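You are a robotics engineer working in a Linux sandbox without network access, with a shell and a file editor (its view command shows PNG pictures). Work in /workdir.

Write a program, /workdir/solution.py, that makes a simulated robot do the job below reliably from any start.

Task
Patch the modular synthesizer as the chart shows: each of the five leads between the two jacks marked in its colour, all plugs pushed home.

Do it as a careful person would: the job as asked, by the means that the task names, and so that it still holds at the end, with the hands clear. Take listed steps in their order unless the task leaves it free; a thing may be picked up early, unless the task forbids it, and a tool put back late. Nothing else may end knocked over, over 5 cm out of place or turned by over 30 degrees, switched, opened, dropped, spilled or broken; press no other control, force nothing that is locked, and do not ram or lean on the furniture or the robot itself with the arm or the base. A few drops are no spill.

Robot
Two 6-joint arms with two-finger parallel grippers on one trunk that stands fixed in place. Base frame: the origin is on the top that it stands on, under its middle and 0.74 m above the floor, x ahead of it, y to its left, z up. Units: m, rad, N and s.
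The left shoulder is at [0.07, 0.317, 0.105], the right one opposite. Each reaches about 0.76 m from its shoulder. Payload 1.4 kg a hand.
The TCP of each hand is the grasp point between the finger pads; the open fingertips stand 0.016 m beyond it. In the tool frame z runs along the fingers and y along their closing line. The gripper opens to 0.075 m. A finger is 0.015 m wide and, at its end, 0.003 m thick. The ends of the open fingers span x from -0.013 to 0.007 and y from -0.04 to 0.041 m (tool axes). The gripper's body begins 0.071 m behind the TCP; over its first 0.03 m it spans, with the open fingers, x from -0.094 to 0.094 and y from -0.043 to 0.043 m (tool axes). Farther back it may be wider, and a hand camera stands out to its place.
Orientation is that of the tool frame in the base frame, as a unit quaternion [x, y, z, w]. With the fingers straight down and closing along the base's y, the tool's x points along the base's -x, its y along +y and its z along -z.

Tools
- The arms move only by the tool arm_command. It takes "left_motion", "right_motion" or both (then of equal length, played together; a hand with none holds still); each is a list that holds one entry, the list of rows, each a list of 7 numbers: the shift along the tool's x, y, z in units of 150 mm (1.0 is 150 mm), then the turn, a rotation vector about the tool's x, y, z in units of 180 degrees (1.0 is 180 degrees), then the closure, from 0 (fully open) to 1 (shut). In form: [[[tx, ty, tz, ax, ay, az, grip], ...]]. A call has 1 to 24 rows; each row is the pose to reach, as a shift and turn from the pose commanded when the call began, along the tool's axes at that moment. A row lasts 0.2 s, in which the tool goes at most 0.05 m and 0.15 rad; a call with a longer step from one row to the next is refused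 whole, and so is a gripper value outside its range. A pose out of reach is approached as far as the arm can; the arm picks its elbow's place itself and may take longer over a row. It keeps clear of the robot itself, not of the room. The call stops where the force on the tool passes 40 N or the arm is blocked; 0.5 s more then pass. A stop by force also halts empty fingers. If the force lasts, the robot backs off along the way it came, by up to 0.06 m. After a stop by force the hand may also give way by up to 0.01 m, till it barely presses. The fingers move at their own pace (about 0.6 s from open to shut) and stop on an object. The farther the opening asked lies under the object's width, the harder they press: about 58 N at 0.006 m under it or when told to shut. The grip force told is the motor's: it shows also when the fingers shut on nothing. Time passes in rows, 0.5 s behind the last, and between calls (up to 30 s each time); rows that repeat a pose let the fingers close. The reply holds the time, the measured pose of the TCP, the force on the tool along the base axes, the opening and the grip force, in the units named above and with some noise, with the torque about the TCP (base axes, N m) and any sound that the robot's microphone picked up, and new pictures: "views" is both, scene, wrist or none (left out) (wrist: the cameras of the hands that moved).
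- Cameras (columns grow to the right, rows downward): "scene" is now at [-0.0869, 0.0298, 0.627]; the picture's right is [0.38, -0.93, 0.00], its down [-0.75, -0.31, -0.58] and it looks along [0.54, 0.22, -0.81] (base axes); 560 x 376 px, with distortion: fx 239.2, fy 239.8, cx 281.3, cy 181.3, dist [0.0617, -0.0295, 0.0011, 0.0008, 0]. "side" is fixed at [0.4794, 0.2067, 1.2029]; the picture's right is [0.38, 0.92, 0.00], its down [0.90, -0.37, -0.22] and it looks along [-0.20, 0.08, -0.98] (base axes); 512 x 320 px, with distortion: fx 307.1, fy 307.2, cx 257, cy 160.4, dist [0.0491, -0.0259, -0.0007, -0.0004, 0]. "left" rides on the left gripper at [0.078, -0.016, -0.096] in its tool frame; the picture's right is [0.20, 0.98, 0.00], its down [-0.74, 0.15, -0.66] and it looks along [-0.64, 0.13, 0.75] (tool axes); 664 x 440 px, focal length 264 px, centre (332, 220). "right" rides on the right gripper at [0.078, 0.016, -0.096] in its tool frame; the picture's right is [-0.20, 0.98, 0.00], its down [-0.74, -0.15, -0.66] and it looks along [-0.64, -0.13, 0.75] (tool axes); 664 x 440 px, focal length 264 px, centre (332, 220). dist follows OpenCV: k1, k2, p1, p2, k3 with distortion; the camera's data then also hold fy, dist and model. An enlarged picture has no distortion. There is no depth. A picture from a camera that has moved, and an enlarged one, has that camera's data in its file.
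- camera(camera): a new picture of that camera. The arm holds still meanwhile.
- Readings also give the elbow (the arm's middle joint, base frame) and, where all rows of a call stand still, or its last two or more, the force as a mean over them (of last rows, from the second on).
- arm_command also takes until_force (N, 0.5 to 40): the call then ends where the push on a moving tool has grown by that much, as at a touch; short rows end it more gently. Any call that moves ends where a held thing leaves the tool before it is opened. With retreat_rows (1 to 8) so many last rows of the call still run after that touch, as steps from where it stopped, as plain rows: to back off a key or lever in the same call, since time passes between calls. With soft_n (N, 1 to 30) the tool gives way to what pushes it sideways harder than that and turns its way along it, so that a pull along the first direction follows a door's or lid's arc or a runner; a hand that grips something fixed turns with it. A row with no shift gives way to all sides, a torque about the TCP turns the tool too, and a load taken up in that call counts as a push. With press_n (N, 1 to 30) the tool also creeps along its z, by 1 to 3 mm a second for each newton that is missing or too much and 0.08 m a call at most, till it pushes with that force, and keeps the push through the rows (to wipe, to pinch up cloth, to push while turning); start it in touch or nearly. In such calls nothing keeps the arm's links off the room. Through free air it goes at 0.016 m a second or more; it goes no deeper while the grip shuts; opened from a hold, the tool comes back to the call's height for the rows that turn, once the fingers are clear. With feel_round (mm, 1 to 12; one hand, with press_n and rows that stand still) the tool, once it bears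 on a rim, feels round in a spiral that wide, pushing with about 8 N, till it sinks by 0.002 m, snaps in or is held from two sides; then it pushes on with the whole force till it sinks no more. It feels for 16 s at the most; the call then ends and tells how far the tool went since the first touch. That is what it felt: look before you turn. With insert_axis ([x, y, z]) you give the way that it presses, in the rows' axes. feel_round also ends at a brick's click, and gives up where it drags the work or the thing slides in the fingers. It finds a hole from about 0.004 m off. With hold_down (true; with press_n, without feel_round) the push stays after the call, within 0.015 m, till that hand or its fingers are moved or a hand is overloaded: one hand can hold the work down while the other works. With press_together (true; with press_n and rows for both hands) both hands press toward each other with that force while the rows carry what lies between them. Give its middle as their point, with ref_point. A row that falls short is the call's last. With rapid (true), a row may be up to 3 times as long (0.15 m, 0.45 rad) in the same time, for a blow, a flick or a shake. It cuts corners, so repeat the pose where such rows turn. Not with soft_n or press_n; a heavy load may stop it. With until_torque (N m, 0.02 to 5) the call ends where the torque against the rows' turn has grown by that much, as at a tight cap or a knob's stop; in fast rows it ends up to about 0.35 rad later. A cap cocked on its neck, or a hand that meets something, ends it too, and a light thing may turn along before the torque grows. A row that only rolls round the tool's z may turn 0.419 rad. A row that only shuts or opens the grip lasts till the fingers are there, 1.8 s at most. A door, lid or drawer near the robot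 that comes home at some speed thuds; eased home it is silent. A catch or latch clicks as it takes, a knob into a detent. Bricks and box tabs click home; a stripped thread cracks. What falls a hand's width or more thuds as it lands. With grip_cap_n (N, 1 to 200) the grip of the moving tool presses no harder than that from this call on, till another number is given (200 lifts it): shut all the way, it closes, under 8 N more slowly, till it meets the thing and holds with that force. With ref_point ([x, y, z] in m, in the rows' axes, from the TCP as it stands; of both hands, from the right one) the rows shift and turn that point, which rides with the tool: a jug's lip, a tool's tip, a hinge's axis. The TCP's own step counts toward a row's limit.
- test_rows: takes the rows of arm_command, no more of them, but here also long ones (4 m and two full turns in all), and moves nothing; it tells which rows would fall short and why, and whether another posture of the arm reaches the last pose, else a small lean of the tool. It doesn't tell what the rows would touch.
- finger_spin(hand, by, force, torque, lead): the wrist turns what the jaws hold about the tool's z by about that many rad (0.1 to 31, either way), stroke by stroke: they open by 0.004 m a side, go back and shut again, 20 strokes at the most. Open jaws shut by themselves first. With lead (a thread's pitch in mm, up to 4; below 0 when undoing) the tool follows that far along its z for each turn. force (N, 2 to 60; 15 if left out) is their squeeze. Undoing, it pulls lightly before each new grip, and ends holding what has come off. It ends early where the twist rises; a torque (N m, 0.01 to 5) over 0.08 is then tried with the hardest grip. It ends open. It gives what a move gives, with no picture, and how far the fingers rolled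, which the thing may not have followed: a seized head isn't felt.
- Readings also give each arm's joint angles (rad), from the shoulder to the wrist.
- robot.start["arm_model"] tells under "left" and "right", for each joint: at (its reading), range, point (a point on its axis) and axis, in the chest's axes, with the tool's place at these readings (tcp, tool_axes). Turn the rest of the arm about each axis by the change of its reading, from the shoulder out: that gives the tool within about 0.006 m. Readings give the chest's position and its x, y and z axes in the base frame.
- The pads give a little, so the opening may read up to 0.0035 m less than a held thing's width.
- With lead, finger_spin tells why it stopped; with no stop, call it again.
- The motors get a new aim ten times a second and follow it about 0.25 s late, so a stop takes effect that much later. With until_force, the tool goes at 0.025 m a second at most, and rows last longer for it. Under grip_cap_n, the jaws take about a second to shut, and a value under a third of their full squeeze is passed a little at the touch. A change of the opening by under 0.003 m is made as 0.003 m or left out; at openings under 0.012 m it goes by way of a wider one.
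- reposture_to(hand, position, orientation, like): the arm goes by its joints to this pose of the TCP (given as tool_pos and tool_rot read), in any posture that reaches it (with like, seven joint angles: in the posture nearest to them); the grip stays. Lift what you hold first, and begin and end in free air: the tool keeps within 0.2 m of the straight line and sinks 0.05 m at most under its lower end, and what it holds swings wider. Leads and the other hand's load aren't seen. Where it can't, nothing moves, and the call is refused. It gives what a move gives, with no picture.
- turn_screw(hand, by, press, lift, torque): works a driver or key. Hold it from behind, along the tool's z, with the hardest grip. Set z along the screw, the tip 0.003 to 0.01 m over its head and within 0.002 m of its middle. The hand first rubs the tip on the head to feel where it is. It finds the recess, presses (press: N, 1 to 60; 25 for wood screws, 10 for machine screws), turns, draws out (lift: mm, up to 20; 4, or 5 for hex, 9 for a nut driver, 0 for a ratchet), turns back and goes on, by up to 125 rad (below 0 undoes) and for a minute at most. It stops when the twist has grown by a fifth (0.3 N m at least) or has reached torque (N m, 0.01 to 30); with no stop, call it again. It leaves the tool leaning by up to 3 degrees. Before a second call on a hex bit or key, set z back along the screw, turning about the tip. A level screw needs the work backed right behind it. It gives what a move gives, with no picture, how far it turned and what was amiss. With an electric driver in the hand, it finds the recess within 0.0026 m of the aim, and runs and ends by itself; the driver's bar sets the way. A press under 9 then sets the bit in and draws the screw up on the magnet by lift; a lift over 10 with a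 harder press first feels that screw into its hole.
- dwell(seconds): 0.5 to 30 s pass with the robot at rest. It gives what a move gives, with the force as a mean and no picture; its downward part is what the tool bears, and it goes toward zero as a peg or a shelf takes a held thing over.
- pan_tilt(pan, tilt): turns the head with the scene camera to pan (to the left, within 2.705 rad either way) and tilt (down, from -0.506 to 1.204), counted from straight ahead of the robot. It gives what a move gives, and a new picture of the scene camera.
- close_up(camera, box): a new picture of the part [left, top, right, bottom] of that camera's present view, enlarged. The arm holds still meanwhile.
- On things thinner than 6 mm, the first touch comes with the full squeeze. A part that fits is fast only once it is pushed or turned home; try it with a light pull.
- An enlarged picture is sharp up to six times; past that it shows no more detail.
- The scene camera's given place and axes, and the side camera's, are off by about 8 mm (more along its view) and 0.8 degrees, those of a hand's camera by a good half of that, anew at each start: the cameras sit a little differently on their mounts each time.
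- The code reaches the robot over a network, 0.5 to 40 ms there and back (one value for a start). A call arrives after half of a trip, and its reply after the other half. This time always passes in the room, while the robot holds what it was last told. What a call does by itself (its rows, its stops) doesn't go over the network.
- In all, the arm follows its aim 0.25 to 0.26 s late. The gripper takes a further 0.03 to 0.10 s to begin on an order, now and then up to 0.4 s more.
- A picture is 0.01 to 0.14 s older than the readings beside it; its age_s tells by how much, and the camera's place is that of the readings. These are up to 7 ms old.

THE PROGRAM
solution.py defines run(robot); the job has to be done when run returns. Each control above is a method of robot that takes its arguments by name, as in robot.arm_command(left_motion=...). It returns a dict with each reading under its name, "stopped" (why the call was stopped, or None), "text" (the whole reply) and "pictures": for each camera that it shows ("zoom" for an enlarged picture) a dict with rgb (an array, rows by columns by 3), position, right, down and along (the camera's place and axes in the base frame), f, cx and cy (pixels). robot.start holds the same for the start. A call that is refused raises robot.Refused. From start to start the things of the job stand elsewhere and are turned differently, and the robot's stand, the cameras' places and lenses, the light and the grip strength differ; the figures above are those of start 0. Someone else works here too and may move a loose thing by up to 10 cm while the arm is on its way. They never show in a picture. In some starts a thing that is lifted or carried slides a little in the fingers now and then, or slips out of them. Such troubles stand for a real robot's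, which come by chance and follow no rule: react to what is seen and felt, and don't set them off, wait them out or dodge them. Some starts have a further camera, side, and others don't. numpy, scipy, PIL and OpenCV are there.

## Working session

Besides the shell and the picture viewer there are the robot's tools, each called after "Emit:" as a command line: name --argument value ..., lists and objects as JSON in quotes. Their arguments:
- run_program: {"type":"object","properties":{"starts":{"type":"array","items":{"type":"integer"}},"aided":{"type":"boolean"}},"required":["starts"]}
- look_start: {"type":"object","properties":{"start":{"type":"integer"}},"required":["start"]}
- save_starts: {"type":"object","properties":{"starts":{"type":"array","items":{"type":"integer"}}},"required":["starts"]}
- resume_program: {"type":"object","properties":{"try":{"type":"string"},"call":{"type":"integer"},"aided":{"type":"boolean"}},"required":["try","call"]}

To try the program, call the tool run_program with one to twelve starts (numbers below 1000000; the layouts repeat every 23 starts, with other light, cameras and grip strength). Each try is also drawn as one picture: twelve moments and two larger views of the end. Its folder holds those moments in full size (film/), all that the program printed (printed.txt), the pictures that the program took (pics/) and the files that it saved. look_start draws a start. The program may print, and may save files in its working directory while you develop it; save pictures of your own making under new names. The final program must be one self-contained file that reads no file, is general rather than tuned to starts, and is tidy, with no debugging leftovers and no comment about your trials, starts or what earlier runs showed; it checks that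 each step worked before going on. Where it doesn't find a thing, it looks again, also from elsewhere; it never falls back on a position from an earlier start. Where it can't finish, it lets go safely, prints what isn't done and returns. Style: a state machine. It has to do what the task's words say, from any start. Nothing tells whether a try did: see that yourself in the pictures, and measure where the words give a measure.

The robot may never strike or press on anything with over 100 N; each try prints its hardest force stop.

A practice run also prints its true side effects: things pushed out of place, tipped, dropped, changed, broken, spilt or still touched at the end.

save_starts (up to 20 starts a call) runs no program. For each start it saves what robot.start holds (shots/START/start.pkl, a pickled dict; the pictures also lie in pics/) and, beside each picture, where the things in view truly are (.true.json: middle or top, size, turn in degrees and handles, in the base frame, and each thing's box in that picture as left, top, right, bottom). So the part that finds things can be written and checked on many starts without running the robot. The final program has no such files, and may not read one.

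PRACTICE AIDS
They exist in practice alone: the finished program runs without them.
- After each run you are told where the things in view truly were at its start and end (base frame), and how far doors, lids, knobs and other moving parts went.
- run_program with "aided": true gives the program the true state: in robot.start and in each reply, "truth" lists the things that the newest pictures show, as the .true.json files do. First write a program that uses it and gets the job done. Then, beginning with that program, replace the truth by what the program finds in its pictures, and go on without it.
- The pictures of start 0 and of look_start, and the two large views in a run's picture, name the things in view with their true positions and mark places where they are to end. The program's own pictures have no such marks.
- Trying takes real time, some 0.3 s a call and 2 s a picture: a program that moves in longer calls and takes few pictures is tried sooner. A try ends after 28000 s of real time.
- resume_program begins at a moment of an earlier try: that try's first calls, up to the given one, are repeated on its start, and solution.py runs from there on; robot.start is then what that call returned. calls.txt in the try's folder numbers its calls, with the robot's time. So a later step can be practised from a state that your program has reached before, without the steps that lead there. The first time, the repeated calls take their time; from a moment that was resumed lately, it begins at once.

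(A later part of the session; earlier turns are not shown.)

```bash
cd /workdir; sed -n 515,600p src/h_job.py; cat src/e_arm.py
```

```text
        return self.lift_clear

    def recover(self):
        """After a hitch: lay a held plug on the table or, failing that, on what is below it; open the fingers."""
        arm = self.arm
        if self.held is not None and self.holding() and self.jack not in self.room.seated:
            self.tries["recover"] += 1
            if self.tries["recover"] == 1:
                self.tries["move the plug"] = 0
                arm.set_jaws(0.0, grip_cap_n=200)
                self.proceed(arm, plumb_line(arm, (0.015, 0.03)))
                return self.lay_down
            if self.tries["recover"] == 2:
                self.proceed(arm, list(takewhile(lambda pose: self.room.clearance(arm, pose, 0.014, self.held) > 0.002,
                                                 plumb_line(arm, -np.arange(0.01, 0.3, 0.01)))))
        if self.held is not None:
            self.whereabouts[self.colour], self.held = arm.pose.p * [1, 1, 0], None
        arm.set_jaws(WORK_OPENING, grip_cap_n=200)
        return self.lift_clear

    def inspect(self):
        """With the arms out of the way, see whether the synthesizer has moved and how the plugs sit."""
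        room = self.room
        self.go_to_rest()
        self.in_doubt, self.inspected = False, True
        view = self.head.look(room.panel.p + 0.02 * UP, 0.18)
        panel, rings = fit_panel(view, search_panel(view, self.head_panel, room.free_jacks(), 0.1, 0.2), JACKS, 0.01)
        if len(rings.keys() & room.free_jacks()) < 0.6 * len(room.free_jacks()):
            return self.choose_lead
        shift, turn = (panel.p - self.head_panel.p) * [1, 1, 0], bearing(self.head_panel.R.T @ panel.R[:, 0])
        if np.linalg.norm(shift) > 0.007 or abs(turn) > 0.04:
            self.head_panel, room.panel = panel, Pose(room.panel.p + shift, exp_rot(UP * turn) @ room.panel.R)
        for colour, jack in ((colour, jack) for colour in ORDER for jack in self.marked[colour]):
            plug, bare = standing_plug(view, colour, panel, jack), rings.get(jack, 0) > 0.85
            if bare and plug.score < 0.4:
                room.seated.pop(jack, None)
                self.home.discard(jack)
            elif plug.score > 0.6 and not bare:
                room.seated[jack] = colour
                if plug.rise > 2 * HOME_RISE:
                    self.home.discard(jack)
        return self.choose_lead

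    def finish(self):
        self.go_to_rest()
        return None

    def after(self, trouble):
        """The state that follows a hitch."""
        self.setbacks, self.in_doubt = self.setbacks + 1, bool(self.marked)
        if self.setbacks > MOST_SETBACKS and self.held is None:
            return None
        if isinstance(trouble, Snag) and self.held is None:
            self.arm = trouble.args[0]
            if self.room.seated and self.arm is self.left:
                return self.shed
        self.hitches[self.colour] += 1
        return self.recover

    def report(self):
        if not self.marked:
            print("Not done: the synthesizer or its chart was not found, so no lead is patched.")
        for colour, jacks in self.marked.items():
            missing = sum(jack not in self.home for jack in jacks)
            if missing:
                print(f"Not done: {missing} of the {colour} lead's two plugs not home.")


def run(robot):
    job = Job(robot)
    state, steps = job.survey, 0
    while state is not None:
        steps += 1
        if steps == MOST_STEPS:
            job.hitches.update(dict.fromkeys(ORDER, MOST_HITCHES))
        try:
            state = state()
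        except (Hitch, robot.Refused) as trouble:
            state = job.after(trouble)
    job.report()


# ------------------------------------------------------------------ the arms

FULL_OPENING = 0.075
# The joints' stiffness in N m/rad, and by what share the links bend beyond what the joints read.
JOINT_STIFFNESS, UNREAD_FLEX = np.array([80.0, 80.0, 80.0, 10.0, 10.0, 10.0]), 0.3
# The spheres (x, y, z, radius) round the left hand that the robot keeps off its own arm.
GUARD_SPHERES = np.array([(0.0744, -0.0194, -0.1431, 0.0572), (-0.029, 0.0, -0.0484, 0.0859)])


class Hitch(Exception):
    """A step did not work out."""


class Snag(Hitch):
    """Something holds back the hand of the arm that is given."""


class Kinematics:
    """Closed-form kinematics of one arm, from the model that the robot gives."""

    def __init__(self, start, side):
        model, used = start["arm_model"][side], [0, 1, 3, 4, 5, 6]
        chest = Pose(start["chest position"], np.transpose(start["chest axes"]))
        self.level = np.array([0, 0, np.pi / 2, 0, np.pi / 2, 0])
        self.range = np.array(model["range"])[used]
        chain, points, axes = chest, [], []
        for k, angle in zip(used, self.level):
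            point, axis = np.array(model["point"][k]), unit(model["axis"][k])
            points.append(chain.out(point))
            axes.append(chain.R @ axis)
            R = exp_rot(axis * (angle - model["at"][k]))
            chain = chain * Pose(point - R @ point, R)
        tool = chain * Pose(model["tcp"], Rotation.from_matrix(np.transpose(model["tool_axes"])).as_matrix())
        wrist = np.array([points[4][0], points[4][1], points[5][2]])
        self.base, self.wrist, self.tool_R = points[0] * [1, 1, 0], tool.into(wrist), tool.R
        self.shoulder = (points[1] - self.base)[[0, 2]]
        self.upper, self.fore = (points[2] - points[1])[[0, 2]], (points[3] - points[2])[[0, 2]]
        self.link = wrist[0] - points[3][0]
        self.signs = np.sign([axes[0][2], 1, 1, 1, axes[4][2], axes[5][0]])
        self.guard = GUARD_SPHERES * [1, 1 if side == "left" else -1, 1, 1]

    def outward(self, point):
        return bearing(np.asarray(point) - self.base)

    def facing(self, pose):
        """The bearing of the hand's camera side, counted without a jump over the wrist's whole range."""
        outward = self.outward(pose.out(self.wrist))
        return outward + (bearing(pose.R[:, 0]) - outward) % (2 * np.pi)

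    def radius(self, point):
        return float(np.hypot(*(point - self.base)[:2]))

    def joints(self, pose):
        """The joint angles for a tool pose, limits not applied; None if it is too far."""
        wrist = pose.out(self.wrist) - self.base
        turn = bearing(wrist)
        c, s = np.cos(turn), np.sin(turn)
        R = np.array([[c, s, 0], [-s, c, 0], [0, 0, 1]]) @ pose.R @ self.tool_R.T
        pitch, yaw = np.arctan2(-R[2, 0], R[0, 0]), np.arcsin(np.clip(R[1, 0], -1, 1))
        roll = np.arctan2(-R[1, 2], R[1, 1])
        reach = np.array([np.hypot(*wrist[:2]), wrist[2]]) - self.shoulder \
            - self.link * np.array([np.cos(pitch), -np.sin(pitch)])
        a, b, d = np.hypot(*self.upper), np.hypot(*self.fore), np.hypot(*reach)
        if not abs(a - b) < d < a + b - 0.001:
            return None
        upper = np.arctan2(reach[0], reach[1]) - np.arccos((a * a + d * d - b * b) / (2 * a * d))
        rest = reach - a * np.array([np.sin(upper), np.cos(upper)])
        fore = np.arctan2(rest[0], rest[1]) - np.arctan2(*self.fore)
        upper -= np.arctan2(*self.upper)
        return self.level + self.signs * [turn, upper, fore - upper, pitch - fore, yaw, roll]

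    def links(self, q):
        """The places of shoulder, elbow, the forearm's end and the wrist at these joint angles."""
        turn, *bends = (self.signs * (q - self.level))[:4]
        points = [self.shoulder]
        for (x, z), angle in zip((self.upper, self.fore, (self.link, 0.0)), np.cumsum(bends)):
            c, s = np.cos(angle), np.sin(angle)
            points.append(points[-1] + [c * x + s * z, c * z - s * x])
        return self.base + np.array(points) @ [heading(turn), UP]

    def tool(self, q):
        a = self.signs * (q - self.level)
        R = Rotation.from_euler("ZYZ", [a[0], a[1:4].sum(), a[4]]).as_matrix() @ exp_rot([a[5], 0, 0]) @ self.tool_R
        return Pose(self.links(q)[-1] - R @ self.wrist, R)

    def sweep(self, corners):
        """Poses a few centimetres apart that lead through the corners, by even turns of the joints."""
        joints, path = [self.joints(pose) for pose in corners], []
        for a, b in zip(joints, joints[1:]):
            n = int(np.abs((b - a) * [3, 3, 3, 2, 2, 1]).max() / 0.2) + 1
            path += [self.tool(a + (b - a) * k / n) for k in range(1, n + 1)]
        return path[:-1] + corners[-1:]

    def slack(self, pose):
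        """How far a pose is within reach: rad to a joint's limit, or tenths of a metre to the arm's own body."""
        q = self.joints(pose)
        if q is None:
            return -1.0
        slack = min((q - self.range[:, 0]).min(), (self.range[:, 1] - q).min())
        if slack < -0.2:
            return float(slack)
        centres, (shoulder, elbow) = pose.out(self.guard[:, :3]), self.links(q)[:2]
        gaps = np.minimum(rod_distance(centres, self.base, self.base + 0.075 * UP) - 0.05,
                          rod_distance(centres, shoulder, elbow) - 0.0202) - self.guard[:, 3]
        return float(min(slack, 10 * gaps.min()))

    def eased(self, pose, slack=0.05):
        """The pose, tipped or moved outwards as little as it takes to reach it; None if nothing helps."""
        out = heading(self.outward(pose.out(self.wrist)))
        changes = [(angle, shift) for angle in np.radians(np.arange(0, 61, 3)) for shift in np.arange(0, 0.07, 0.01)]
        for angle, shift in sorted(changes, key=lambda change: change[0] + 12 * change[1]):
            eased = Pose(pose.p + shift * out, exp_rot(np.cross(out, UP) * angle) @ pose.R)
            if self.slack(eased) > slack:
                return eased
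        return None

    def loaded(self, pose, point, force):
        """The command under which the soft joints keep the tool at `pose` while its `point` pushes with `force`."""
        q = self.joints(pose)
        if q is None:
            return pose
        torque = np.array([(self.tool(q + dq).out(point) - pose.out(point)) @ force for dq in 1e-5 * np.eye(6)]) / 1e-5
        return self.tool(q + (1 + UNREAD_FLEX) * torque / JOINT_STIFFNESS)


class Arm:
    """One arm with its hand camera.

    `aim` is the commanded tool pose and `pose` the measured one; `snapped` is set when a plug is heard to snap home.
    """

    def __init__(self, robot, side):
        self.robot, self.side = robot, side
        self.kin = Kinematics(robot.start, side)
        self.absorb(robot.start)
        self.aim, self.jaws, self.snapped = self.pose, FULL_OPENING, False
        pictures = robot.start["pictures"]
        self.lens = View(pictures[side]) if side in pictures else self.look()
        self.mount = self.pose.inverse() * self.lens.pose

    def absorb(self, reply):
        side = self.side
        self.reply = reply
        self.pose = Pose(reply[side + "_tool_pos"], Rotation.from_quat(reply[side + "_tool_rot"]).as_matrix())
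        self.opening = reply[side + "_opening"]

    def motion(self, poses):
        closure = float(np.clip(1 - self.jaws / FULL_OPENING, 0, 1))
        steps = [self.aim.inverse() * pose for pose in poses]
        return {self.side + "_motion": [[[*map(float, s.p / 0.15), *map(float, log_rot(s.R) / np.pi), closure]
                                         for s in steps]]}

    def reaches(self, poses):
        return "fall short" not in self.robot.test_rows(**self.motion(poses))["text"]

    def follow(self, poses, step=0.025, turn=0.1, hold=0, **options):
        """Go through the poses on straight lines, in rows of at most `step` and `turn`."""
        rows, last = [], self.aim
        for pose in poses:
            shift, twist = pose.p - last.p, log_rot(last.R.T @ pose.R)
            n = max(1, int(np.ceil(max(np.linalg.norm(shift) / step, np.linalg.norm(twist) / turn))))
            rows += [Pose(last.p + shift * k / n, last.R @ exp_rot(twist * k / n)) for k in range(1, n + 1)]
            last = pose
        rows += [last] * hold
        for k in range(0, len(rows), 24):
            self.absorb(self.robot.arm_command(**self.motion(rows[k:k + 24]), **options))
            self.aim, text = rows[k:k + 24][-1], self.reply["text"]
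            self.snapped |= "snap" in text
            if "commanded pose is now the measured" in text:
                self.aim = self.pose
                raise Hitch(self.reply["stopped"])
            if "out of reach" in text:
                self.settle()
                break

    def settle(self):
        """Command the pose that the arm has, after a call that left its command somewhere else."""
        reply, side, self.aim = self.reply, self.side, self.pose
        with suppress(self.robot.Refused):
            self.absorb(self.robot.reposture_to(hand=side, position=reply[side + "_tool_pos"],
                                                orientation=reply[side + "_tool_rot"], like=reply[side + "_joint angles"]))

    def go(self, pose, **options):
        self.follow([pose], **options)

    def shift(self, delta, **options):
        self.go(self.aim.shifted(delta), **options)

    def corrected(self, target):
        """The command, moved by what the measured pose lacks of the target."""
        lag = self.aim.p - self.pose.p
        return Pose(target.p + unit(lag) * min(np.linalg.norm(lag), 0.012), target.R @ self.pose.R.T @ self.aim.R)

    def lag(self, direction, point=np.zeros(3)):
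        """How far a point of the tool trails its command."""
        return float((self.aim.out(point) - self.pose.out(point)) @ direction)

    def set_jaws(self, opening, **options):
        self.jaws = opening
        self.go(self.aim, **options)

    def look(self, centre=None, zoom=1.0):
        """A picture of the hand camera, enlarged about a point if one is given."""
        if centre is None:
            reply = self.robot.camera(camera=self.side)
            return View(reply["pictures"][self.side])
        self.lens.pose = self.pose * self.mount
        return enlarge(self.robot, self.side, self.lens, centre, zoom)


def enlarge(robot, camera, lens, centre, zoom):
    half = lens.size / (2.0 * zoom)
    middle = np.clip(lens.project(centre), half, lens.size - half)
    box = [float(v) for v in np.r_[middle - half, middle + half]]
    return View(robot.close_up(camera=camera, box=box)["pictures"]["zoom"])


class Head:
    """The scene camera on its pan and tilt mount."""

    def __init__(self, robot):
        self.robot = robot
        self.lens = View(robot.start["pictures"]["scene"])

    def look(self, centre, radius):
        """An undistorted picture of what lies within `radius` of a point; turns the head if it has to."""
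        sight = np.asarray(centre) - self.lens.pose.p
        half = self.lens.f * radius / np.linalg.norm(sight)
        if not self.lens.inside(self.lens.project(centre), min(1.3 * half, 0.4 * self.lens.size[1])):
            tilt = min(np.arctan2(-sight[2], np.hypot(*sight[:2])), 1.2)
            self.lens = View(self.robot.pan_tilt(pan=bearing(sight), tilt=float(tilt))["pictures"]["scene"])
        return enlarge(self.robot, "scene", self.lens, centre, max(self.lens.size[1] / (2 * half), 1.05))
```

```bash
cd /workdir; cat src/a_geom.py src/b_panel.py
```

```text
from collections import Counter
from contextlib import suppress
from itertools import product, takewhile

import cv2
import numpy as np
from scipy import ndimage
from scipy.optimize import least_squares, minimize
from scipy.spatial.transform import Rotation

UP = np.array([0.0, 0.0, 1.0])


# ------------------------------------------------------------------ geometry

def unit(v):
    v = np.asarray(v, float)
    return v / np.maximum(np.linalg.norm(v, axis=-1, keepdims=True), 1e-12)


def exp_rot(v):
    return Rotation.from_rotvec(v).as_matrix()


def log_rot(R):
    return Rotation.from_matrix(R).as_rotvec()


def heading(angle):
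    return np.array([np.cos(angle), np.sin(angle), 0.0])


def bearing(v):
    return float(np.arctan2(v[1], v[0]))


def wrap(angle):
    return (angle + np.pi) % (2 * np.pi) - np.pi


def hand_rot(facing, lean=0.0):
    """Tool pointing down, its camera side towards `facing`, the fingers leant that way by `lean`."""
    h = heading(facing)
    z = h * np.sin(lean) - UP * np.cos(lean)
    x = h * np.cos(lean) + UP * np.sin(lean)
    return np.column_stack([x, np.cross(z, x), z])


def turn_between(a, b):
    return float(np.arccos(np.clip((np.sum(a * b) - 1) / 2, -1, 1)))


def least_rot(a, b):
    """The smallest rotation that takes the direction a to b."""
    return exp_rot(unit(np.cross(a, b)) * np.arccos(np.clip(a @ b, -1, 1)))


def box_distance(points, low, high):
    gap = np.maximum(low - points, points - high)
    return np.linalg.norm(np.maximum(gap, 0), axis=-1) + np.minimum(gap.max(axis=-1), 0)


def rod_distance(points, a, b):
    share = np.clip((points - a) @ (b - a) / max((b - a) @ (b - a), 1e-12), 0, 1)
    return np.linalg.norm(points - a - share[..., None] * (b - a), axis=-1)


class Pose:
    """A rigid frame: origin p and axes in the columns of R."""

    def __init__(self, p, R):
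        self.p, self.R = np.array(p, float), np.array(R, float)

    def out(self, local):
        return np.asarray(local, float) @ self.R.T + self.p

    def into(self, points):
        return (np.asarray(points, float) - self.p) @ self.R

    def __mul__(self, other):
        return Pose(self.out(other.p), self.R @ other.R)

    def inverse(self):
        return Pose(-self.p @ self.R, self.R.T)

    def shifted(self, delta):
        return Pose(self.p + delta, self.R)


class View:
    """An undistorted picture with its pinhole camera."""

    def __init__(self, picture):
        self.rgb = np.ascontiguousarray(picture["rgb"])
        axes = np.column_stack([picture["right"], picture["down"], picture["along"]])
        self.pose = Pose(picture["position"], Rotation.from_matrix(axes).as_matrix())
        self.f = float(picture["f"])
        self.c = np.array([picture["cx"], picture["cy"]], float) - 0.5
        self.size = np.array(self.rgb.shape[1::-1])

    def project(self, points):
        q = self.pose.into(points)
        return self.c + self.f * q[..., :2] / np.maximum(q[..., 2:], 1e-4)

    def rays(self, pixels):
        xy = (np.asarray(pixels, float) - self.c) / self.f
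        return np.concatenate([xy, np.ones_like(xy[..., :1])], -1) @ self.pose.R.T

    def on_plane(self, pixels, frame):
        """Where the pixels' rays meet the frame's xy plane, in that frame."""
        o, d = frame.into(self.pose.p), self.rays(pixels) @ frame.R
        return o - d * o[2] / d[..., 2:]

    def inside(self, pixels, margin=0):
        return np.all((pixels >= margin) & (pixels <= self.size - 1 - margin), axis=-1)

    def sample(self, image, pixels):
        """The image's values at an array (rows, columns, 2) of pixels."""
        return cv2.remap(image, np.clip(pixels, -1e4, 1e4).astype(np.float32), None, cv2.INTER_LINEAR,
                         borderMode=cv2.BORDER_REPLICATE)


def grid(xs, ys):
    x, y = np.meshgrid(xs, ys, indexing="ij")
    return np.stack([x, y, np.zeros_like(x)], -1)


# ------------------------------------------------------------------ the synthesizer's panel

COLUMN_PITCH, ROW_PITCH = 0.062, 0.044
PANEL_Z, RING_RADIUS = 0.066, 0.008
CASE_X, CASE_Y = (-0.067, 0.123), 0.167
JACKS = [(column, row) for column in range(5) for row in range(3)]


def jack_place(jack):
    """A jack in the panel's frame: origin at the middle jack, x away from the robot, y to its left."""
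    return np.array([(1 - jack[1]) * ROW_PITCH, (2 - jack[0]) * COLUMN_PITCH, 0.0])


JACK_PLACES = np.array([jack_place(jack) for jack in JACKS])


def whiteness(view):
    return np.log(view.rgb.min(axis=2).astype(np.float32) + 12.0)


def ring_response(view, white, frame, xs, ys, size=1.0):
    """How much each place of the frame's plane looks like a light ring, of `size` jacks, on a dark ground."""
    step = (xs[1] - xs[0]) / size
    pixels = view.project(frame.out(grid(xs, ys)))
    flat = view.sample(white, pixels)
    n = int(0.0115 / step) + 1
    dx, dy = np.mgrid[-n:n + 1, -n:n + 1] * step
    radius, sector = np.hypot(dx, dy), np.floor(np.arctan2(dy, dx) / (np.pi / 4)) % 8
    contrasts = []
    for k in range(8):
        ring = (sector == k) & (radius > 0.0047) & (radius < 0.0074)
        ground = (sector == k) & (radius > 0.0087) & (radius < 0.0108)
        contrasts.append(cv2.filter2D(flat, -1, (ring / ring.sum() - ground / ground.sum()).astype(np.float32)))
    response = np.sort(contrasts, axis=0)[1:4].mean(axis=0)
    return np.clip(response, 0, 0.6) * view.inside(pixels, 2)


def ring_centre(view, white, frame, guess):
    """The middle of the ring near `guess` from its outer edge, and the share of the edge that was seen."""
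    angles = np.linspace(0, 2 * np.pi, 48, endpoint=False)
    spokes = np.column_stack([np.cos(angles), np.sin(angles), 0 * angles])
    radii = np.arange(0.0052, 0.0109, 0.00015)
    centre, share = np.array(guess, float), 0.0
    for _ in range(2):
        pixels = view.project(frame.out(centre + spokes[:, None] * radii[None, :, None]))
        profile = ndimage.gaussian_filter1d(np.exp(view.sample(white, pixels)), 2, axis=1)
        drop = -np.gradient(profile, axis=1)
        weight = np.maximum(drop - 0.6 * drop.max(axis=1, keepdims=True), 0) + 1e-9
        edge = (weight * radii).sum(axis=1) / weight.sum(axis=1)
        good = view.inside(pixels).all(axis=1) & (profile[:, 4] > 1.35 * profile[:, -5])
        basis = np.column_stack([spokes[:, :2], np.ones(len(angles))])
        fit = np.array([0.0, 0.0, RING_RADIUS])
        for band in (0.002, 0.001, 0.0006, 0.0004):
            used = good & (np.abs(edge - basis @ fit) < band)
            if used.sum() < 22:
                return centre, 0.0
            fit = np.linalg.lstsq(basis[used], edge[used], rcond=None)[0]
        if abs(fit[2] - RING_RADIUS) > 0.0012:
            return centre, 0.0
        centre, share = centre + [fit[0], fit[1], 0.0], used.mean()
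    return centre, share


def search_panel(view, guess, jacks, reach, turn):
    """Slide and turn the pattern of these jacks over the picture, about the guess, till it sits on the most rings."""
    step, places = 0.001, np.array([jack_place(jack) for jack in jacks])
    xs = np.arange(-ROW_PITCH - reach - 0.04, ROW_PITCH + reach + 0.04, step)
    ys = np.arange(-2 * COLUMN_PITCH - reach - 0.03, 2 * COLUMN_PITCH + reach + 0.03, step)
    response = ring_response(view, whiteness(view), guess, xs, ys)
    spread = ndimage.gaussian_filter(ndimage.maximum_filter(response ** 2, 7), 2)
    n = int(reach / step)
    best = (0.0, guess)
    for angle in np.arange(-turn, turn + 1e-6, np.radians(1.5)):
        R = exp_rot(UP * angle)
        cells = np.round(((places @ R.T)[:, :2] - [xs[0], ys[0]]) / step).astype(int)
        padded = np.pad(spread, n)
        votes = sum(padded[i:i + 2 * n + 1, j:j + 2 * n + 1] for i, j in cells)
        i, j = np.unravel_index(votes.argmax(), votes.shape)
        if votes[i, j] > best[0]:
            best = (votes[i, j], guess * Pose([(i - n) * step, (j - n) * step, 0], R))
    return best[1]


def fit_panel(view, guess, jacks, tilt_doubt):
    """The panel's pose from these jacks' rings near their guessed places; also the jacks whose rings were seen."""
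    white, panel, seen = whiteness(view), guess, {}
    for window in (0.011, 0.005, 0.002):
        offsets = np.arange(-window - 0.012, window + 0.0121, 0.001)
        found = {}
        for jack in jacks:
            place = jack_place(jack)
            if not view.inside(view.project(panel.out(place)), 4):
                continue
            response = ring_response(view, white, panel, place[0] + offsets, place[1] + offsets)[12:-12, 12:-12]
            i, j = np.unravel_index(response.argmax(), response.shape)
            if response[i, j] > 0.1:
                centre, share = ring_centre(view, white, panel, place + [offsets[12 + i], offsets[12 + j], 0])
                if share > 0.45:
                    found[jack] = (view.project(panel.out(centre)), share)
        if not found:
            return guess, {}
        places = np.array([jack_place(jack) for jack in found])
        pixels = np.array([pixel for pixel, _ in found.values()])
        shares = np.array([share for _, share in found.values()])

        def moved(x):
            return guess * Pose(x[:3], exp_rot(x[3:]))

        def misses(x):
            return (view.on_plane(pixels, moved(x)) - places)[:, :2]

        def residuals(x):
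            doubts = [0.02, 0.02, 0.01, tilt_doubt, tilt_doubt, 0.1]
            return np.r_[(misses(x) * shares[:, None]).ravel() / 0.0003, x / doubts]

        x = least_squares(residuals, np.zeros(6), loss="soft_l1", x_scale=0.01).x
        x = least_squares(residuals, x, loss="cauchy", f_scale=2.0, x_scale=0.01).x
        panel = moved(x)
        seen = {jack: found[jack][1] for jack, miss in zip(found, np.linalg.norm(misses(x), axis=1)) if miss < 0.001}
    return (panel, seen) if seen else (guess, {})
```

```bash
cd /workdir; cat src/c_plug.py
```

```text
# ------------------------------------------------------------------ colours and plugs

# Log ratios red/green and blue/green.
CHROMA = {"red": [(1.35, -0.25), (0.85, -0.10)], "yellow": [(0.18, -1.0)], "green": [(-0.72, -0.85)],
          "blue": [(-0.52, 0.60)], "purple": [(0.68, 0.74)], "ground": [(0.23, -0.42), (0.04, -0.08), (0.58, -0.50)]}

# Outlines as (distance behind the tip, radius).
SHAFT = [(0.0, 0.0017), (0.0025, 0.0032), (0.030, 0.0032)]
BARREL = [(0.030, 0.006), (0.031, 0.007), (0.062, 0.007), (0.065, 0.0052)]
BOOT = [(0.065, 0.0042), (0.075, 0.0028)]
SHAFT_LENGTH, BARREL_MIDDLE, BARREL_RADIUS, PLUG_LENGTH = 0.030, 0.0475, 0.007, 0.075


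def colour_maps(view):
    """For each lead colour, how surely each pixel has it (0 to 1)."""
    if not hasattr(view, "maps"):
        log = np.log(cv2.GaussianBlur(view.rgb.astype(np.float32), (0, 0), 0.7) + 7.0)
        a, b = log[..., 0] - log[..., 1], log[..., 2] - log[..., 1]
        weights = {name: sum(np.exp(-np.hypot(a - p, b - q) / 0.09) for p, q in shades) for name, shades in CHROMA.items()}
        total = sum(weights.values()) + 1e-30
        view.maps = {name: (weight / total).astype(np.float32) for name, weight in weights.items() if name != "ground"}
    return view.maps


class Plug:
    """A plug by the middle of its barrel and the direction in which its tip points."""

    def __init__(self, colour, middle, axis, score=0.0):
        self.colour, self.middle, self.axis, self.score = colour, np.array(middle, float), unit(axis), score

    def point(self, behind_tip):
        return self.middle + (BARREL_MIDDLE - behind_tip) * self.axis

    @property
    def tip(self):
        return self.point(0.0)

    def moved(self, pose):
        return Plug(self.colour, pose.out(self.middle), pose.R @ self.axis, self.score)

    def shifted(self, delta):
        return Plug(self.colour, self.middle + delta, self.axis, self.score)

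    def frame(self, eye):
        side = unit(np.cross(self.axis, eye - self.middle))
        return Pose(self.middle, np.column_stack([self.axis, side, np.cross(self.axis, side)]))


def silhouette(view, frame, outline, count):
    """Evenly spread points (in the plug's frame), pixels and outward normals of a turned part's silhouette."""
    angles = np.linspace(0, 2 * np.pi, 48, endpoint=False)
    points = np.concatenate([np.column_stack([0 * angles + BARREL_MIDDLE - s, r * np.cos(angles), r * np.sin(angles)])
                             for s, r in outline])
    pixels = view.project(frame.out(points))
    order = cv2.convexHull(pixels.astype(np.float32), returnPoints=False).ravel()
    order = np.r_[order, order[0]]
    along = np.r_[0, np.cumsum(np.linalg.norm(np.diff(pixels[order], axis=0), axis=1))]
    at = (np.arange(count) + 0.5) / count * along[-1]
    local = np.column_stack([np.interp(at, along, points[order, k]) for k in range(3)])
    edge = np.diff(pixels[order], axis=0)[np.clip(np.searchsorted(along, at) - 1, 0, len(order) - 2)]
    normals = unit(np.column_stack([edge[:, 1], -edge[:, 0]]))
    spots = view.project(frame.out(local))
    normals *= np.sign(np.sum(normals * (spots - spots.mean(axis=0)), axis=1))[:, None]
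    return local, spots, normals, pixels[order[:-1]].astype(np.float32)


def barrel_outline(view, frame):
    """The border of the coloured patch that the barrel makes in the picture."""
    local, spots, normals, hull = silhouette(view, frame, BARREL, 100)
    nearer = BOOT if frame.into(view.pose.p)[0] < 0 else SHAFT
    local2, spots2, normals2, hull2 = silhouette(view, frame, nearer, 40)

    def depth(polygon, pixels):
        return np.array([cv2.pointPolygonTest(polygon, (float(u), float(v)), True) for u, v in pixels])

    pixel = view.f * 0.001 / frame_depth(view, frame)
    free, cut = depth(hull2, spots) < -0.3 * pixel, depth(hull, spots2) > 0.8 * pixel
    return np.r_[local[free], local2[cut]], np.r_[spots[free], spots2[cut]], np.r_[normals[free], -normals2[cut]]


def frame_depth(view, frame):
    return max(view.pose.into(frame.p)[2], 0.02)


def colour_edges(view, colour, spots, normals, reach, width):
    """Along each normal, the offset at which the colour ends, and how clearly."""
    step = max(width / 6, 0.25)
    n, k = int(reach / step) + 1, max(int(round(width / step)), 2)
    offsets = np.arange(-n - 2 * k, n + 2 * k + 1) * step
    pixels = spots[:, None] + offsets[None, :, None] * normals[:, None]
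    member = view.sample(colour_maps(view)[colour], pixels)
    sums = np.cumsum(member, axis=1)
    at = np.arange(2 * k, 2 * k + 2 * n + 1)
    drop = ((sums[:, at - 1] - sums[:, at - 1 - k]) - (sums[:, at + k] - sums[:, at])) / k
    best = at[np.argmax(drop - 0.15 * np.abs(offsets[at]) / reach, axis=1)]
    clarity = np.clip(drop.max(axis=1), 0, 1) * view.inside(pixels[:, [0, -1]]).all(axis=1)
    rgb = view.sample(view.rgb, pixels).astype(float)
    window = np.take_along_axis(rgb, (best[:, None] + np.arange(-k, k + 1))[..., None], axis=1)
    inner, outer = window[:, :k // 2 + 1].mean(axis=1), window[:, -(k // 2 + 1):].mean(axis=1)
    contrast = inner - outer
    share = np.sum((window - outer[:, None]) * contrast[:, None], axis=2) / (np.sum(contrast ** 2, axis=1) + 1)[:, None]
    return offsets[best] + (np.clip(share, 0, 1).sum(axis=1) - k - 0.5) * step, clarity


def fit_plug(view, plug, prior, hidden=None, reaches=(0.007, 0.004, 0.002, 0.001, 0.001)):
    """Fit the barrel's outline to the picture.

    `prior` gives a plug's deviations from what is known, in standard deviations, and `hidden` tells which
    points of the outline may be covered. The result's score is the share of the outline that fits.
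    """
    for reach in reaches:
        frame = plug.frame(view.pose.p)
        scale = view.f / frame_depth(view, frame)
        local, spots, normals = barrel_outline(view, frame)
        if hidden is not None:
            free = ~hidden(frame.out(local))
            local, spots, normals = local[free], spots[free], normals[free]
        if len(local) < 12:
            return Plug(plug.colour, plug.middle, plug.axis)
        offset, clarity = colour_edges(view, plug.colour, spots, normals, reach * scale, max(0.0008 * scale, 2.0))
        edges, weight = spots + offset[:, None] * normals, np.clip((clarity - 0.25) / 0.35, 0, 1)
        doubt = max(0.15 * reach * scale, 0.5)

        def moved(x):
            return frame * Pose(x[:3], exp_rot([0.0, x[3], x[4]]))

        def misses(x):
            return np.sum((view.project(moved(x).out(local)) - edges) * normals, axis=1)

        def residuals(x):
            miss, pose = misses(x) / doubt, moved(x)
            robust = np.sign(miss) * np.sqrt(np.log1p(miss ** 2))
            return np.r_[0.5 * weight * robust, prior(Plug(plug.colour, pose.p, pose.R[:, 0]))]

        x = least_squares(residuals, np.zeros(5), x_scale=[0.001] * 3 + [0.03] * 2, max_nfev=25).x
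        score = np.mean((weight > 0.3) & (np.abs(misses(x)) < max(0.0005 * scale, 1.0)))
        plug = Plug(plug.colour, moved(x).p, moved(x).R[:, 0], score)
    return plug


def bar_kernel(angle, step, along, across):
    """An averaging kernel over a bar that spans `along` in the direction `angle`, and `across` on both sides."""
    n = int(np.hypot(max(np.abs(along)), across[1]) / step) + 1
    dx, dy = np.mgrid[-n:n + 1, -n:n + 1] * step
    u, v = dx * np.cos(angle) + dy * np.sin(angle), np.abs(dy * np.cos(angle) - dx * np.sin(angle))
    bar = (u >= along[0]) & (u <= along[1]) & (v >= across[0]) & (v <= across[1])
    return (bar / bar.sum()).astype(np.float32)


def tip_evidence(view, plug):
    """Positive if the dark boot and the cord lie at the plug's tail and the bare shaft at its tip."""
    side = unit(np.cross(plug.axis, view.pose.p - plug.middle))

    def strip(image, distances, width):
        points = plug.middle + np.multiply.outer(distances, plug.axis)[:, None] \
            + np.multiply.outer(np.linspace(-width, width, 9), side)
        return view.sample(image, view.project(points)).astype(float)

    def tailness(sign):
        light = strip(view.rgb, sign * np.linspace(0.021, 0.026, 6), 0.002).max(axis=2)
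        cord = strip(colour_maps(view)[plug.colour], sign * np.linspace(0.030, 0.042, 7), 0.004).max(axis=1)
        return cord.mean() - 0.7 * np.log(np.percentile(light, 70) + 15)

    return tailness(-1) - tailness(1)


def colour_beyond(view, plug):
    """How much the colour goes on past the barrel's two ends (0 to 2), as it does along a cord near the camera."""
    frame = plug.frame(view.pose.p)
    _, spots, normals, _ = silhouette(view, frame, BARREL, 100)
    outside = view.sample(colour_maps(view)[plug.colour],
                          (spots + normals * 0.003 * view.f / frame_depth(view, frame))[None])[0]
    forwards = normals @ unit(view.project(plug.tip) - view.project(plug.middle))
    return outside[forwards > 0.7].mean() + outside[forwards < -0.7].mean()


def resting_height(axis):
    """How high the middle of a plug is over what it rests on."""
    return max(-BARREL_MIDDLE * axis[2] + 0.001, BARREL_RADIUS * np.hypot(*axis[:2]) + 0.015 * abs(axis[2]))


def off_surface(plug, height):
    """By how many standard deviations a plug fails to rest on a level surface; it may hang by its cord."""
    gap = (plug.middle[2] - resting_height(plug.axis) - height) / 0.003
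    return 1.5 * np.sqrt(np.log1p(gap ** 2)) if gap > 0 else gap


def tracked_plug(view, known, height):
    """The plug that lies or hangs about as it did when it was seen from elsewhere."""
    def prior(plug):
        return [off_surface(plug, height), *(plug.axis - known.axis) / 0.1, *(plug.middle - known.middle) / 0.015]

    shifts = [0 * UP] + [0.011 * heading(angle) for angle in np.radians(np.arange(0, 360, 60))]
    guesses = [fit_plug(view, known.shifted(shift), prior, reaches=(0.006, 0.003)) for shift in shifts]
    plug = fit_plug(view, max(guesses, key=lambda guess: guess.score), prior, reaches=(0.002, 0.001))
    plug.score -= 0.25 * colour_beyond(view, plug)
    return plug


def resting_plug(view, colour, place, along, height):
    """The plug, lying or propped on its tip, that best explains a bar seen at `place` on a level surface."""
    def prior(plug):
        return [off_surface(plug, height), plug.axis[2] / 0.3]

    def merit(plug):
        return plug.score + 0.2 * np.clip(tip_evidence(view, plug), -1, 0.7) - 0.1 * abs(plug.axis[2])

    sight = unit(place - view.pose.p)
    across = unit(sight - sight @ along * along)
    guesses = []
    for share in np.sin(np.radians([0, 22, 45, 70])) / -across[2]:
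        for sign in (1, -1) if share < 1 else ():
            axis = share * across + sign * np.sqrt(1 - share ** 2) * along
            middle = place + sight * (height + resting_height(axis) - place[2]) / sight[2]
            guesses.append(fit_plug(view, Plug(colour, middle, axis), prior, reaches=(0.005, 0.0025)))
    return max((fit_plug(view, plug, prior, reaches=(0.002, 0.001)) for plug in sorted(guesses, key=merit)[-3:]), key=merit)


def lying_plugs(view, colour, centre, half, height, in_sight):
    """The plugs of a colour on a level surface, within `half` of `centre`, at places that `in_sight` allows."""
    step = 0.001
    xs, ys = (np.arange(c - half, c + half, step) for c in centre[:2])
    places = grid(xs, ys) + UP * (height + BARREL_RADIUS)
    pixels = view.project(places)
    member = view.sample(colour_maps(view)[colour], pixels) * (view.inside(pixels) & in_sight(places))
    solid = member
    for operation, size in ((cv2.MORPH_CLOSE, 3), (cv2.MORPH_OPEN, 9)):
        solid = cv2.morphologyEx(solid, operation, cv2.getStructuringElement(cv2.MORPH_ELLIPSE, (size, size)))
    if solid.max() < 0.5:
        return []
    angles = np.radians(np.arange(0, 180, 10))
    match = np.array([cv2.filter2D(0.5 * (member + solid), -1, bar_kernel(a, step, (-0.018, 0.018), (0, 0.0062)))
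                      - 0.7 * cv2.filter2D(solid, -1, bar_kernel(a, step, (-0.018, 0.018), (0.012, 0.016)))
                      for a in angles])
    best, plugs = match.max(axis=0), []
    for _ in range(4):
        i, j = np.unravel_index(best.argmax(), best.shape)
        if best[i, j] < 0.4:
            break
        along, offset = heading(angles[match[:, i, j].argmax()]), places - places[i, j]
        bar = (np.abs(offset @ along) < 0.034) & (np.abs(offset @ np.cross(UP, along)) < 0.012)
        best[bar] = 0
        weight = solid[bar] * (solid[bar] > 0.4) + 1e-9
        plugs.append(resting_plug(view, colour, weight @ places[bar] / weight.sum(), along, height))
        plugs[-1].score -= 0.25 * colour_beyond(view, plugs[-1])
    return plugs


def standing_plug(view, colour, panel, jack):
    """The plug that stands in a jack; its `rise` tells by how much it is short of home."""
    def prior(plug):
        return np.r_[(panel.into(plug.middle) - jack_place(jack))[:2] / 0.0003, (plug.axis @ panel.R)[:2] / 0.02]

    middles = [panel.out(jack_place(jack) + UP * (BARREL_MIDDLE - depth)) for depth in (SHAFT_LENGTH, 0.021, 0.012)]
    plug = max((fit_plug(view, Plug(colour, middle, -panel.R[:, 2]), prior, reaches=(0.004, 0.002, 0.0015))
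                for middle in middles), key=lambda fit: fit.score)
    plug.rise = panel.into(plug.middle)[2] - BARREL_MIDDLE + SHAFT_LENGTH
    return plug


def caught_cords(view, panel, jack):
    """Cords that run out from under a standing plug's barrel, the clearest first.

    Each is given by its place a little way out, its direction, and the side on which it passes the shaft (panel's frame).
    """
    foot, eye, runs = jack_place(jack), panel.into(view.pose.p), []
    for angle, turn, slope in product(np.radians(np.arange(0, 360, 10)), np.radians([-120, -90, -65, 65, 90, 120]), (0, 0.25, 0.5)):
        runs.append((foot + 0.0055 * heading(angle) + 0.002 * UP, unit(heading(angle + turn) + slope * UP), heading(angle)))
    starts, ways, sides = np.transpose(runs, (1, 0, 2))
    points = starts[:, None] + np.linspace(0.003, 0.024, 15)[:, None] * ways[:, None]
    flank = 0.0042 * unit(np.cross(ways[:, None], eye - points))
    spot, top = view.project(panel.out([foot + 0.002 * UP, foot + 0.036 * UP]))
    pixels = [view.project(panel.out(points + k * flank)) for k in (0, -1, 1)]
    seen = rod_distance(pixels[0], spot, top) > 0.0085 * view.f / np.linalg.norm(eye - foot)
    scores = np.max([np.sum(seen * (view.sample(member, pixels[0]) - 0.7 * view.sample(member, pixels[1])
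                                    - 0.7 * view.sample(member, pixels[2])), axis=1)
                     for member in colour_maps(view).values()], axis=0) / np.maximum(seen.sum(axis=1), 9)
    cords = []
    for k in np.argsort(-scores):
        if scores[k] > 0.5 and all(ways[k] @ way < 0.5 for _, way, _ in cords):
            cords.append((starts[k] + 0.023 * ways[k], ways[k], sides[k]))
            print(scores[k])
    return cords


# Where the pads hold a plug, in the tool frame, and how far behind its tip: by the barrel, or by the cord.
PINCH, PINCH_AT, CORD_AT = np.array([-0.003, 0.0, 0.011]), 0.051, 0.088
FINGERTIP = 0.016


def pitch_in_hand(held):
    """The angle from the fingers' direction to a held plug's, counted towards the camera's side."""
    return float(np.arctan2(held.axis[0], held.axis[2]))


def pinch_on(held):
    """The point of a held plug's axis that lies between the pads."""
    return held.middle + (PINCH - held.middle) @ held.axis * held.axis


def plug_in_hand(colour, pitch, pinch=PINCH, behind_tip=PINCH_AT):
    axis = np.array([np.sin(pitch), 0, np.cos(pitch)])
    return Plug(colour, pinch + (behind_tip - BARREL_MIDDLE) * axis, axis)


def shaft_end(view, plug):
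    """The pixel of the plug's tip, by the outline of the shaft's end near where it is expected; None if it is not seen."""
    _, spots, normals, _ = silhouette(view, plug.frame(view.pose.p), SHAFT[:2] + [(0.010, SHAFT[1][1])], 60)
    tip, millimetre = view.project(plug.tip), 0.001 * view.f / view.pose.into(plug.tip)[2]
    ahead = unit(tip - view.project(plug.middle))
    light = np.log(cv2.GaussianBlur(view.rgb.astype(np.float32).mean(axis=2), (0, 0), 0.2 * millimetre) + 10)
    slopes = np.dstack(np.gradient(light)[::-1]) * millimetre
    steps = grid(np.arange(-12, 13, 0.2), np.arange(-1, 1.1, 0.2)).reshape(-1, 3)[:, :2]
    shifts = millimetre * steps @ [ahead, [-ahead[1], ahead[0]]]

    def edge(part, beyond=0.0):
        slope = view.sample(slopes, shifts[:, None] + spots[part] + beyond * millimetre * ahead)
        return np.mean((np.sum(slope * normals[part], axis=2) ** 2 / (np.sum(slope ** 2, axis=2) + 0.0005)) ** 3, axis=1)

    cap, sides = normals @ ahead > 0.3, np.abs(normals @ ahead) < 0.15
    match = 0.6 * edge(cap) + 0.4 * edge(sides) - 0.3 * edge(sides, 7.0) - 0.015 * np.abs(steps[:, 0] - 1)
    return tip + shifts[match.argmax()] if match.max() > 0.55 else None


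def held_plug(view, expected):
    """The plug between the fingers, from a hand camera's view whose pose is given in the tool frame."""
    maps = colour_maps(view)
    member, foreign = maps[expected.colour], cv2.dilate(sum(maps.values()) - maps[expected.colour], np.ones((15, 15)))

    def hidden(points):
        eye = view.pose.p
        at_fingertips = points[:, 0] + np.maximum(points[:, 2] - FINGERTIP, 0) * (eye[0] - points[:, 0]) / (points[:, 2] - eye[2])
        return ((points[:, 1] - points[:, 1].mean()) * np.sign(eye[1]) > 0.0042) & (at_fingertips < 0.011) \
            | (view.sample(foreign, view.project(points)[None])[0] > 0.9)

    def prior(plug):
        miss = np.cross(plug.middle - PINCH, plug.axis)[1]
        return [plug.middle[1] / 0.004, plug.axis[1] / 0.025, miss / 0.006, (plug.middle - PINCH) @ plug.axis / 0.015]

    def unmoved(plug):
        return np.r_[plug.middle - expected.middle, plug.tip - expected.tip] / 0.0001

    def merit(plug):
        swing = abs(wrap(pitch_in_hand(plug) - pitch_in_hand(expected)))
        return plug.score - 0.1 * swing - expected.score * min(0.6 * swing + 30 * np.linalg.norm(plug.tip - expected.tip), 0.15)

    along, across = np.mgrid[-0.027:0.0271:0.003, -0.0105:0.0106:0.007]
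    sign, guesses = np.where((np.abs(along) < 0.017) & (np.abs(across) < 0.007), 1.0, -0.7), []
    for pitch in pitch_in_hand(expected) + np.radians(np.arange(-108, 109, 6)):
        for behind_tip in np.arange(0.033, 0.0651, 0.004):
            plug = plug_in_hand(expected.colour, pitch, pinch_on(expected), behind_tip)
            points = plug.frame(view.pose.p).out(np.stack([along, across, 0 * along], -1))
            guesses.append((np.sum(view.sample(member, view.project(points)) * sign), pitch, plug))
    guesses.sort(key=lambda guess: -guess[0])
    other = next(guess for guess in guesses if abs(guess[1] - guesses[0][1]) > 0.35)
    fits = [fit_plug(view, plug, prior, hidden) for plug in (guesses[0][2], other[2], expected)]
    best = max(*fits, *(fit_plug(view, expected, known, hidden, (0.0015, 0.001)) for known in (prior, unmoved)), key=merit)
    if best.score < 0.7:
        nearby = [plug_in_hand(expected.colour, pitch_in_hand(expected) + change, PINCH + [x, 0, z], BARREL_MIDDLE)
                  for change, x, z in product((-0.4, 0, 0.4), (-0.008, 0, 0.008), (-0.008, 0, 0.008))]
        fits = sorted((fit_plug(view, plug, prior, hidden, (0.005, 0.003)) for plug in nearby), key=merit)
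        best = max(best, *(fit_plug(view, plug, prior, hidden, (0.002, 0.001, 0.001)) for plug in fits[-4:]), key=merit)
    for change, slide in product((-0.13, 0.13), (-0.004, 0.004)):
        if best.score < 0.85:
            axis = exp_rot([0, change, 0]) @ best.axis
            best = max(best, fit_plug(view, Plug(best.colour, best.middle + slide * axis, axis), prior, hidden), key=merit)
    end = shaft_end(view, best) if abs(pitch_in_hand(best)) < 0.5 else None
    if end is None:
        return best
    lead = 0.0011 * np.cross([0, 1, 0], unit(best.tip - view.pose.p))  # the barrel's outline puts the tip that far short
    whole = fit_plug(view, best, lambda plug: np.r_[prior(plug), view.project(plug.tip + lead) - end], hidden,
                     (0.004, 0.002, 0.001, 0.001))
    return whole.shifted(lead) if whole.score > 0.6 * best.score else best
```

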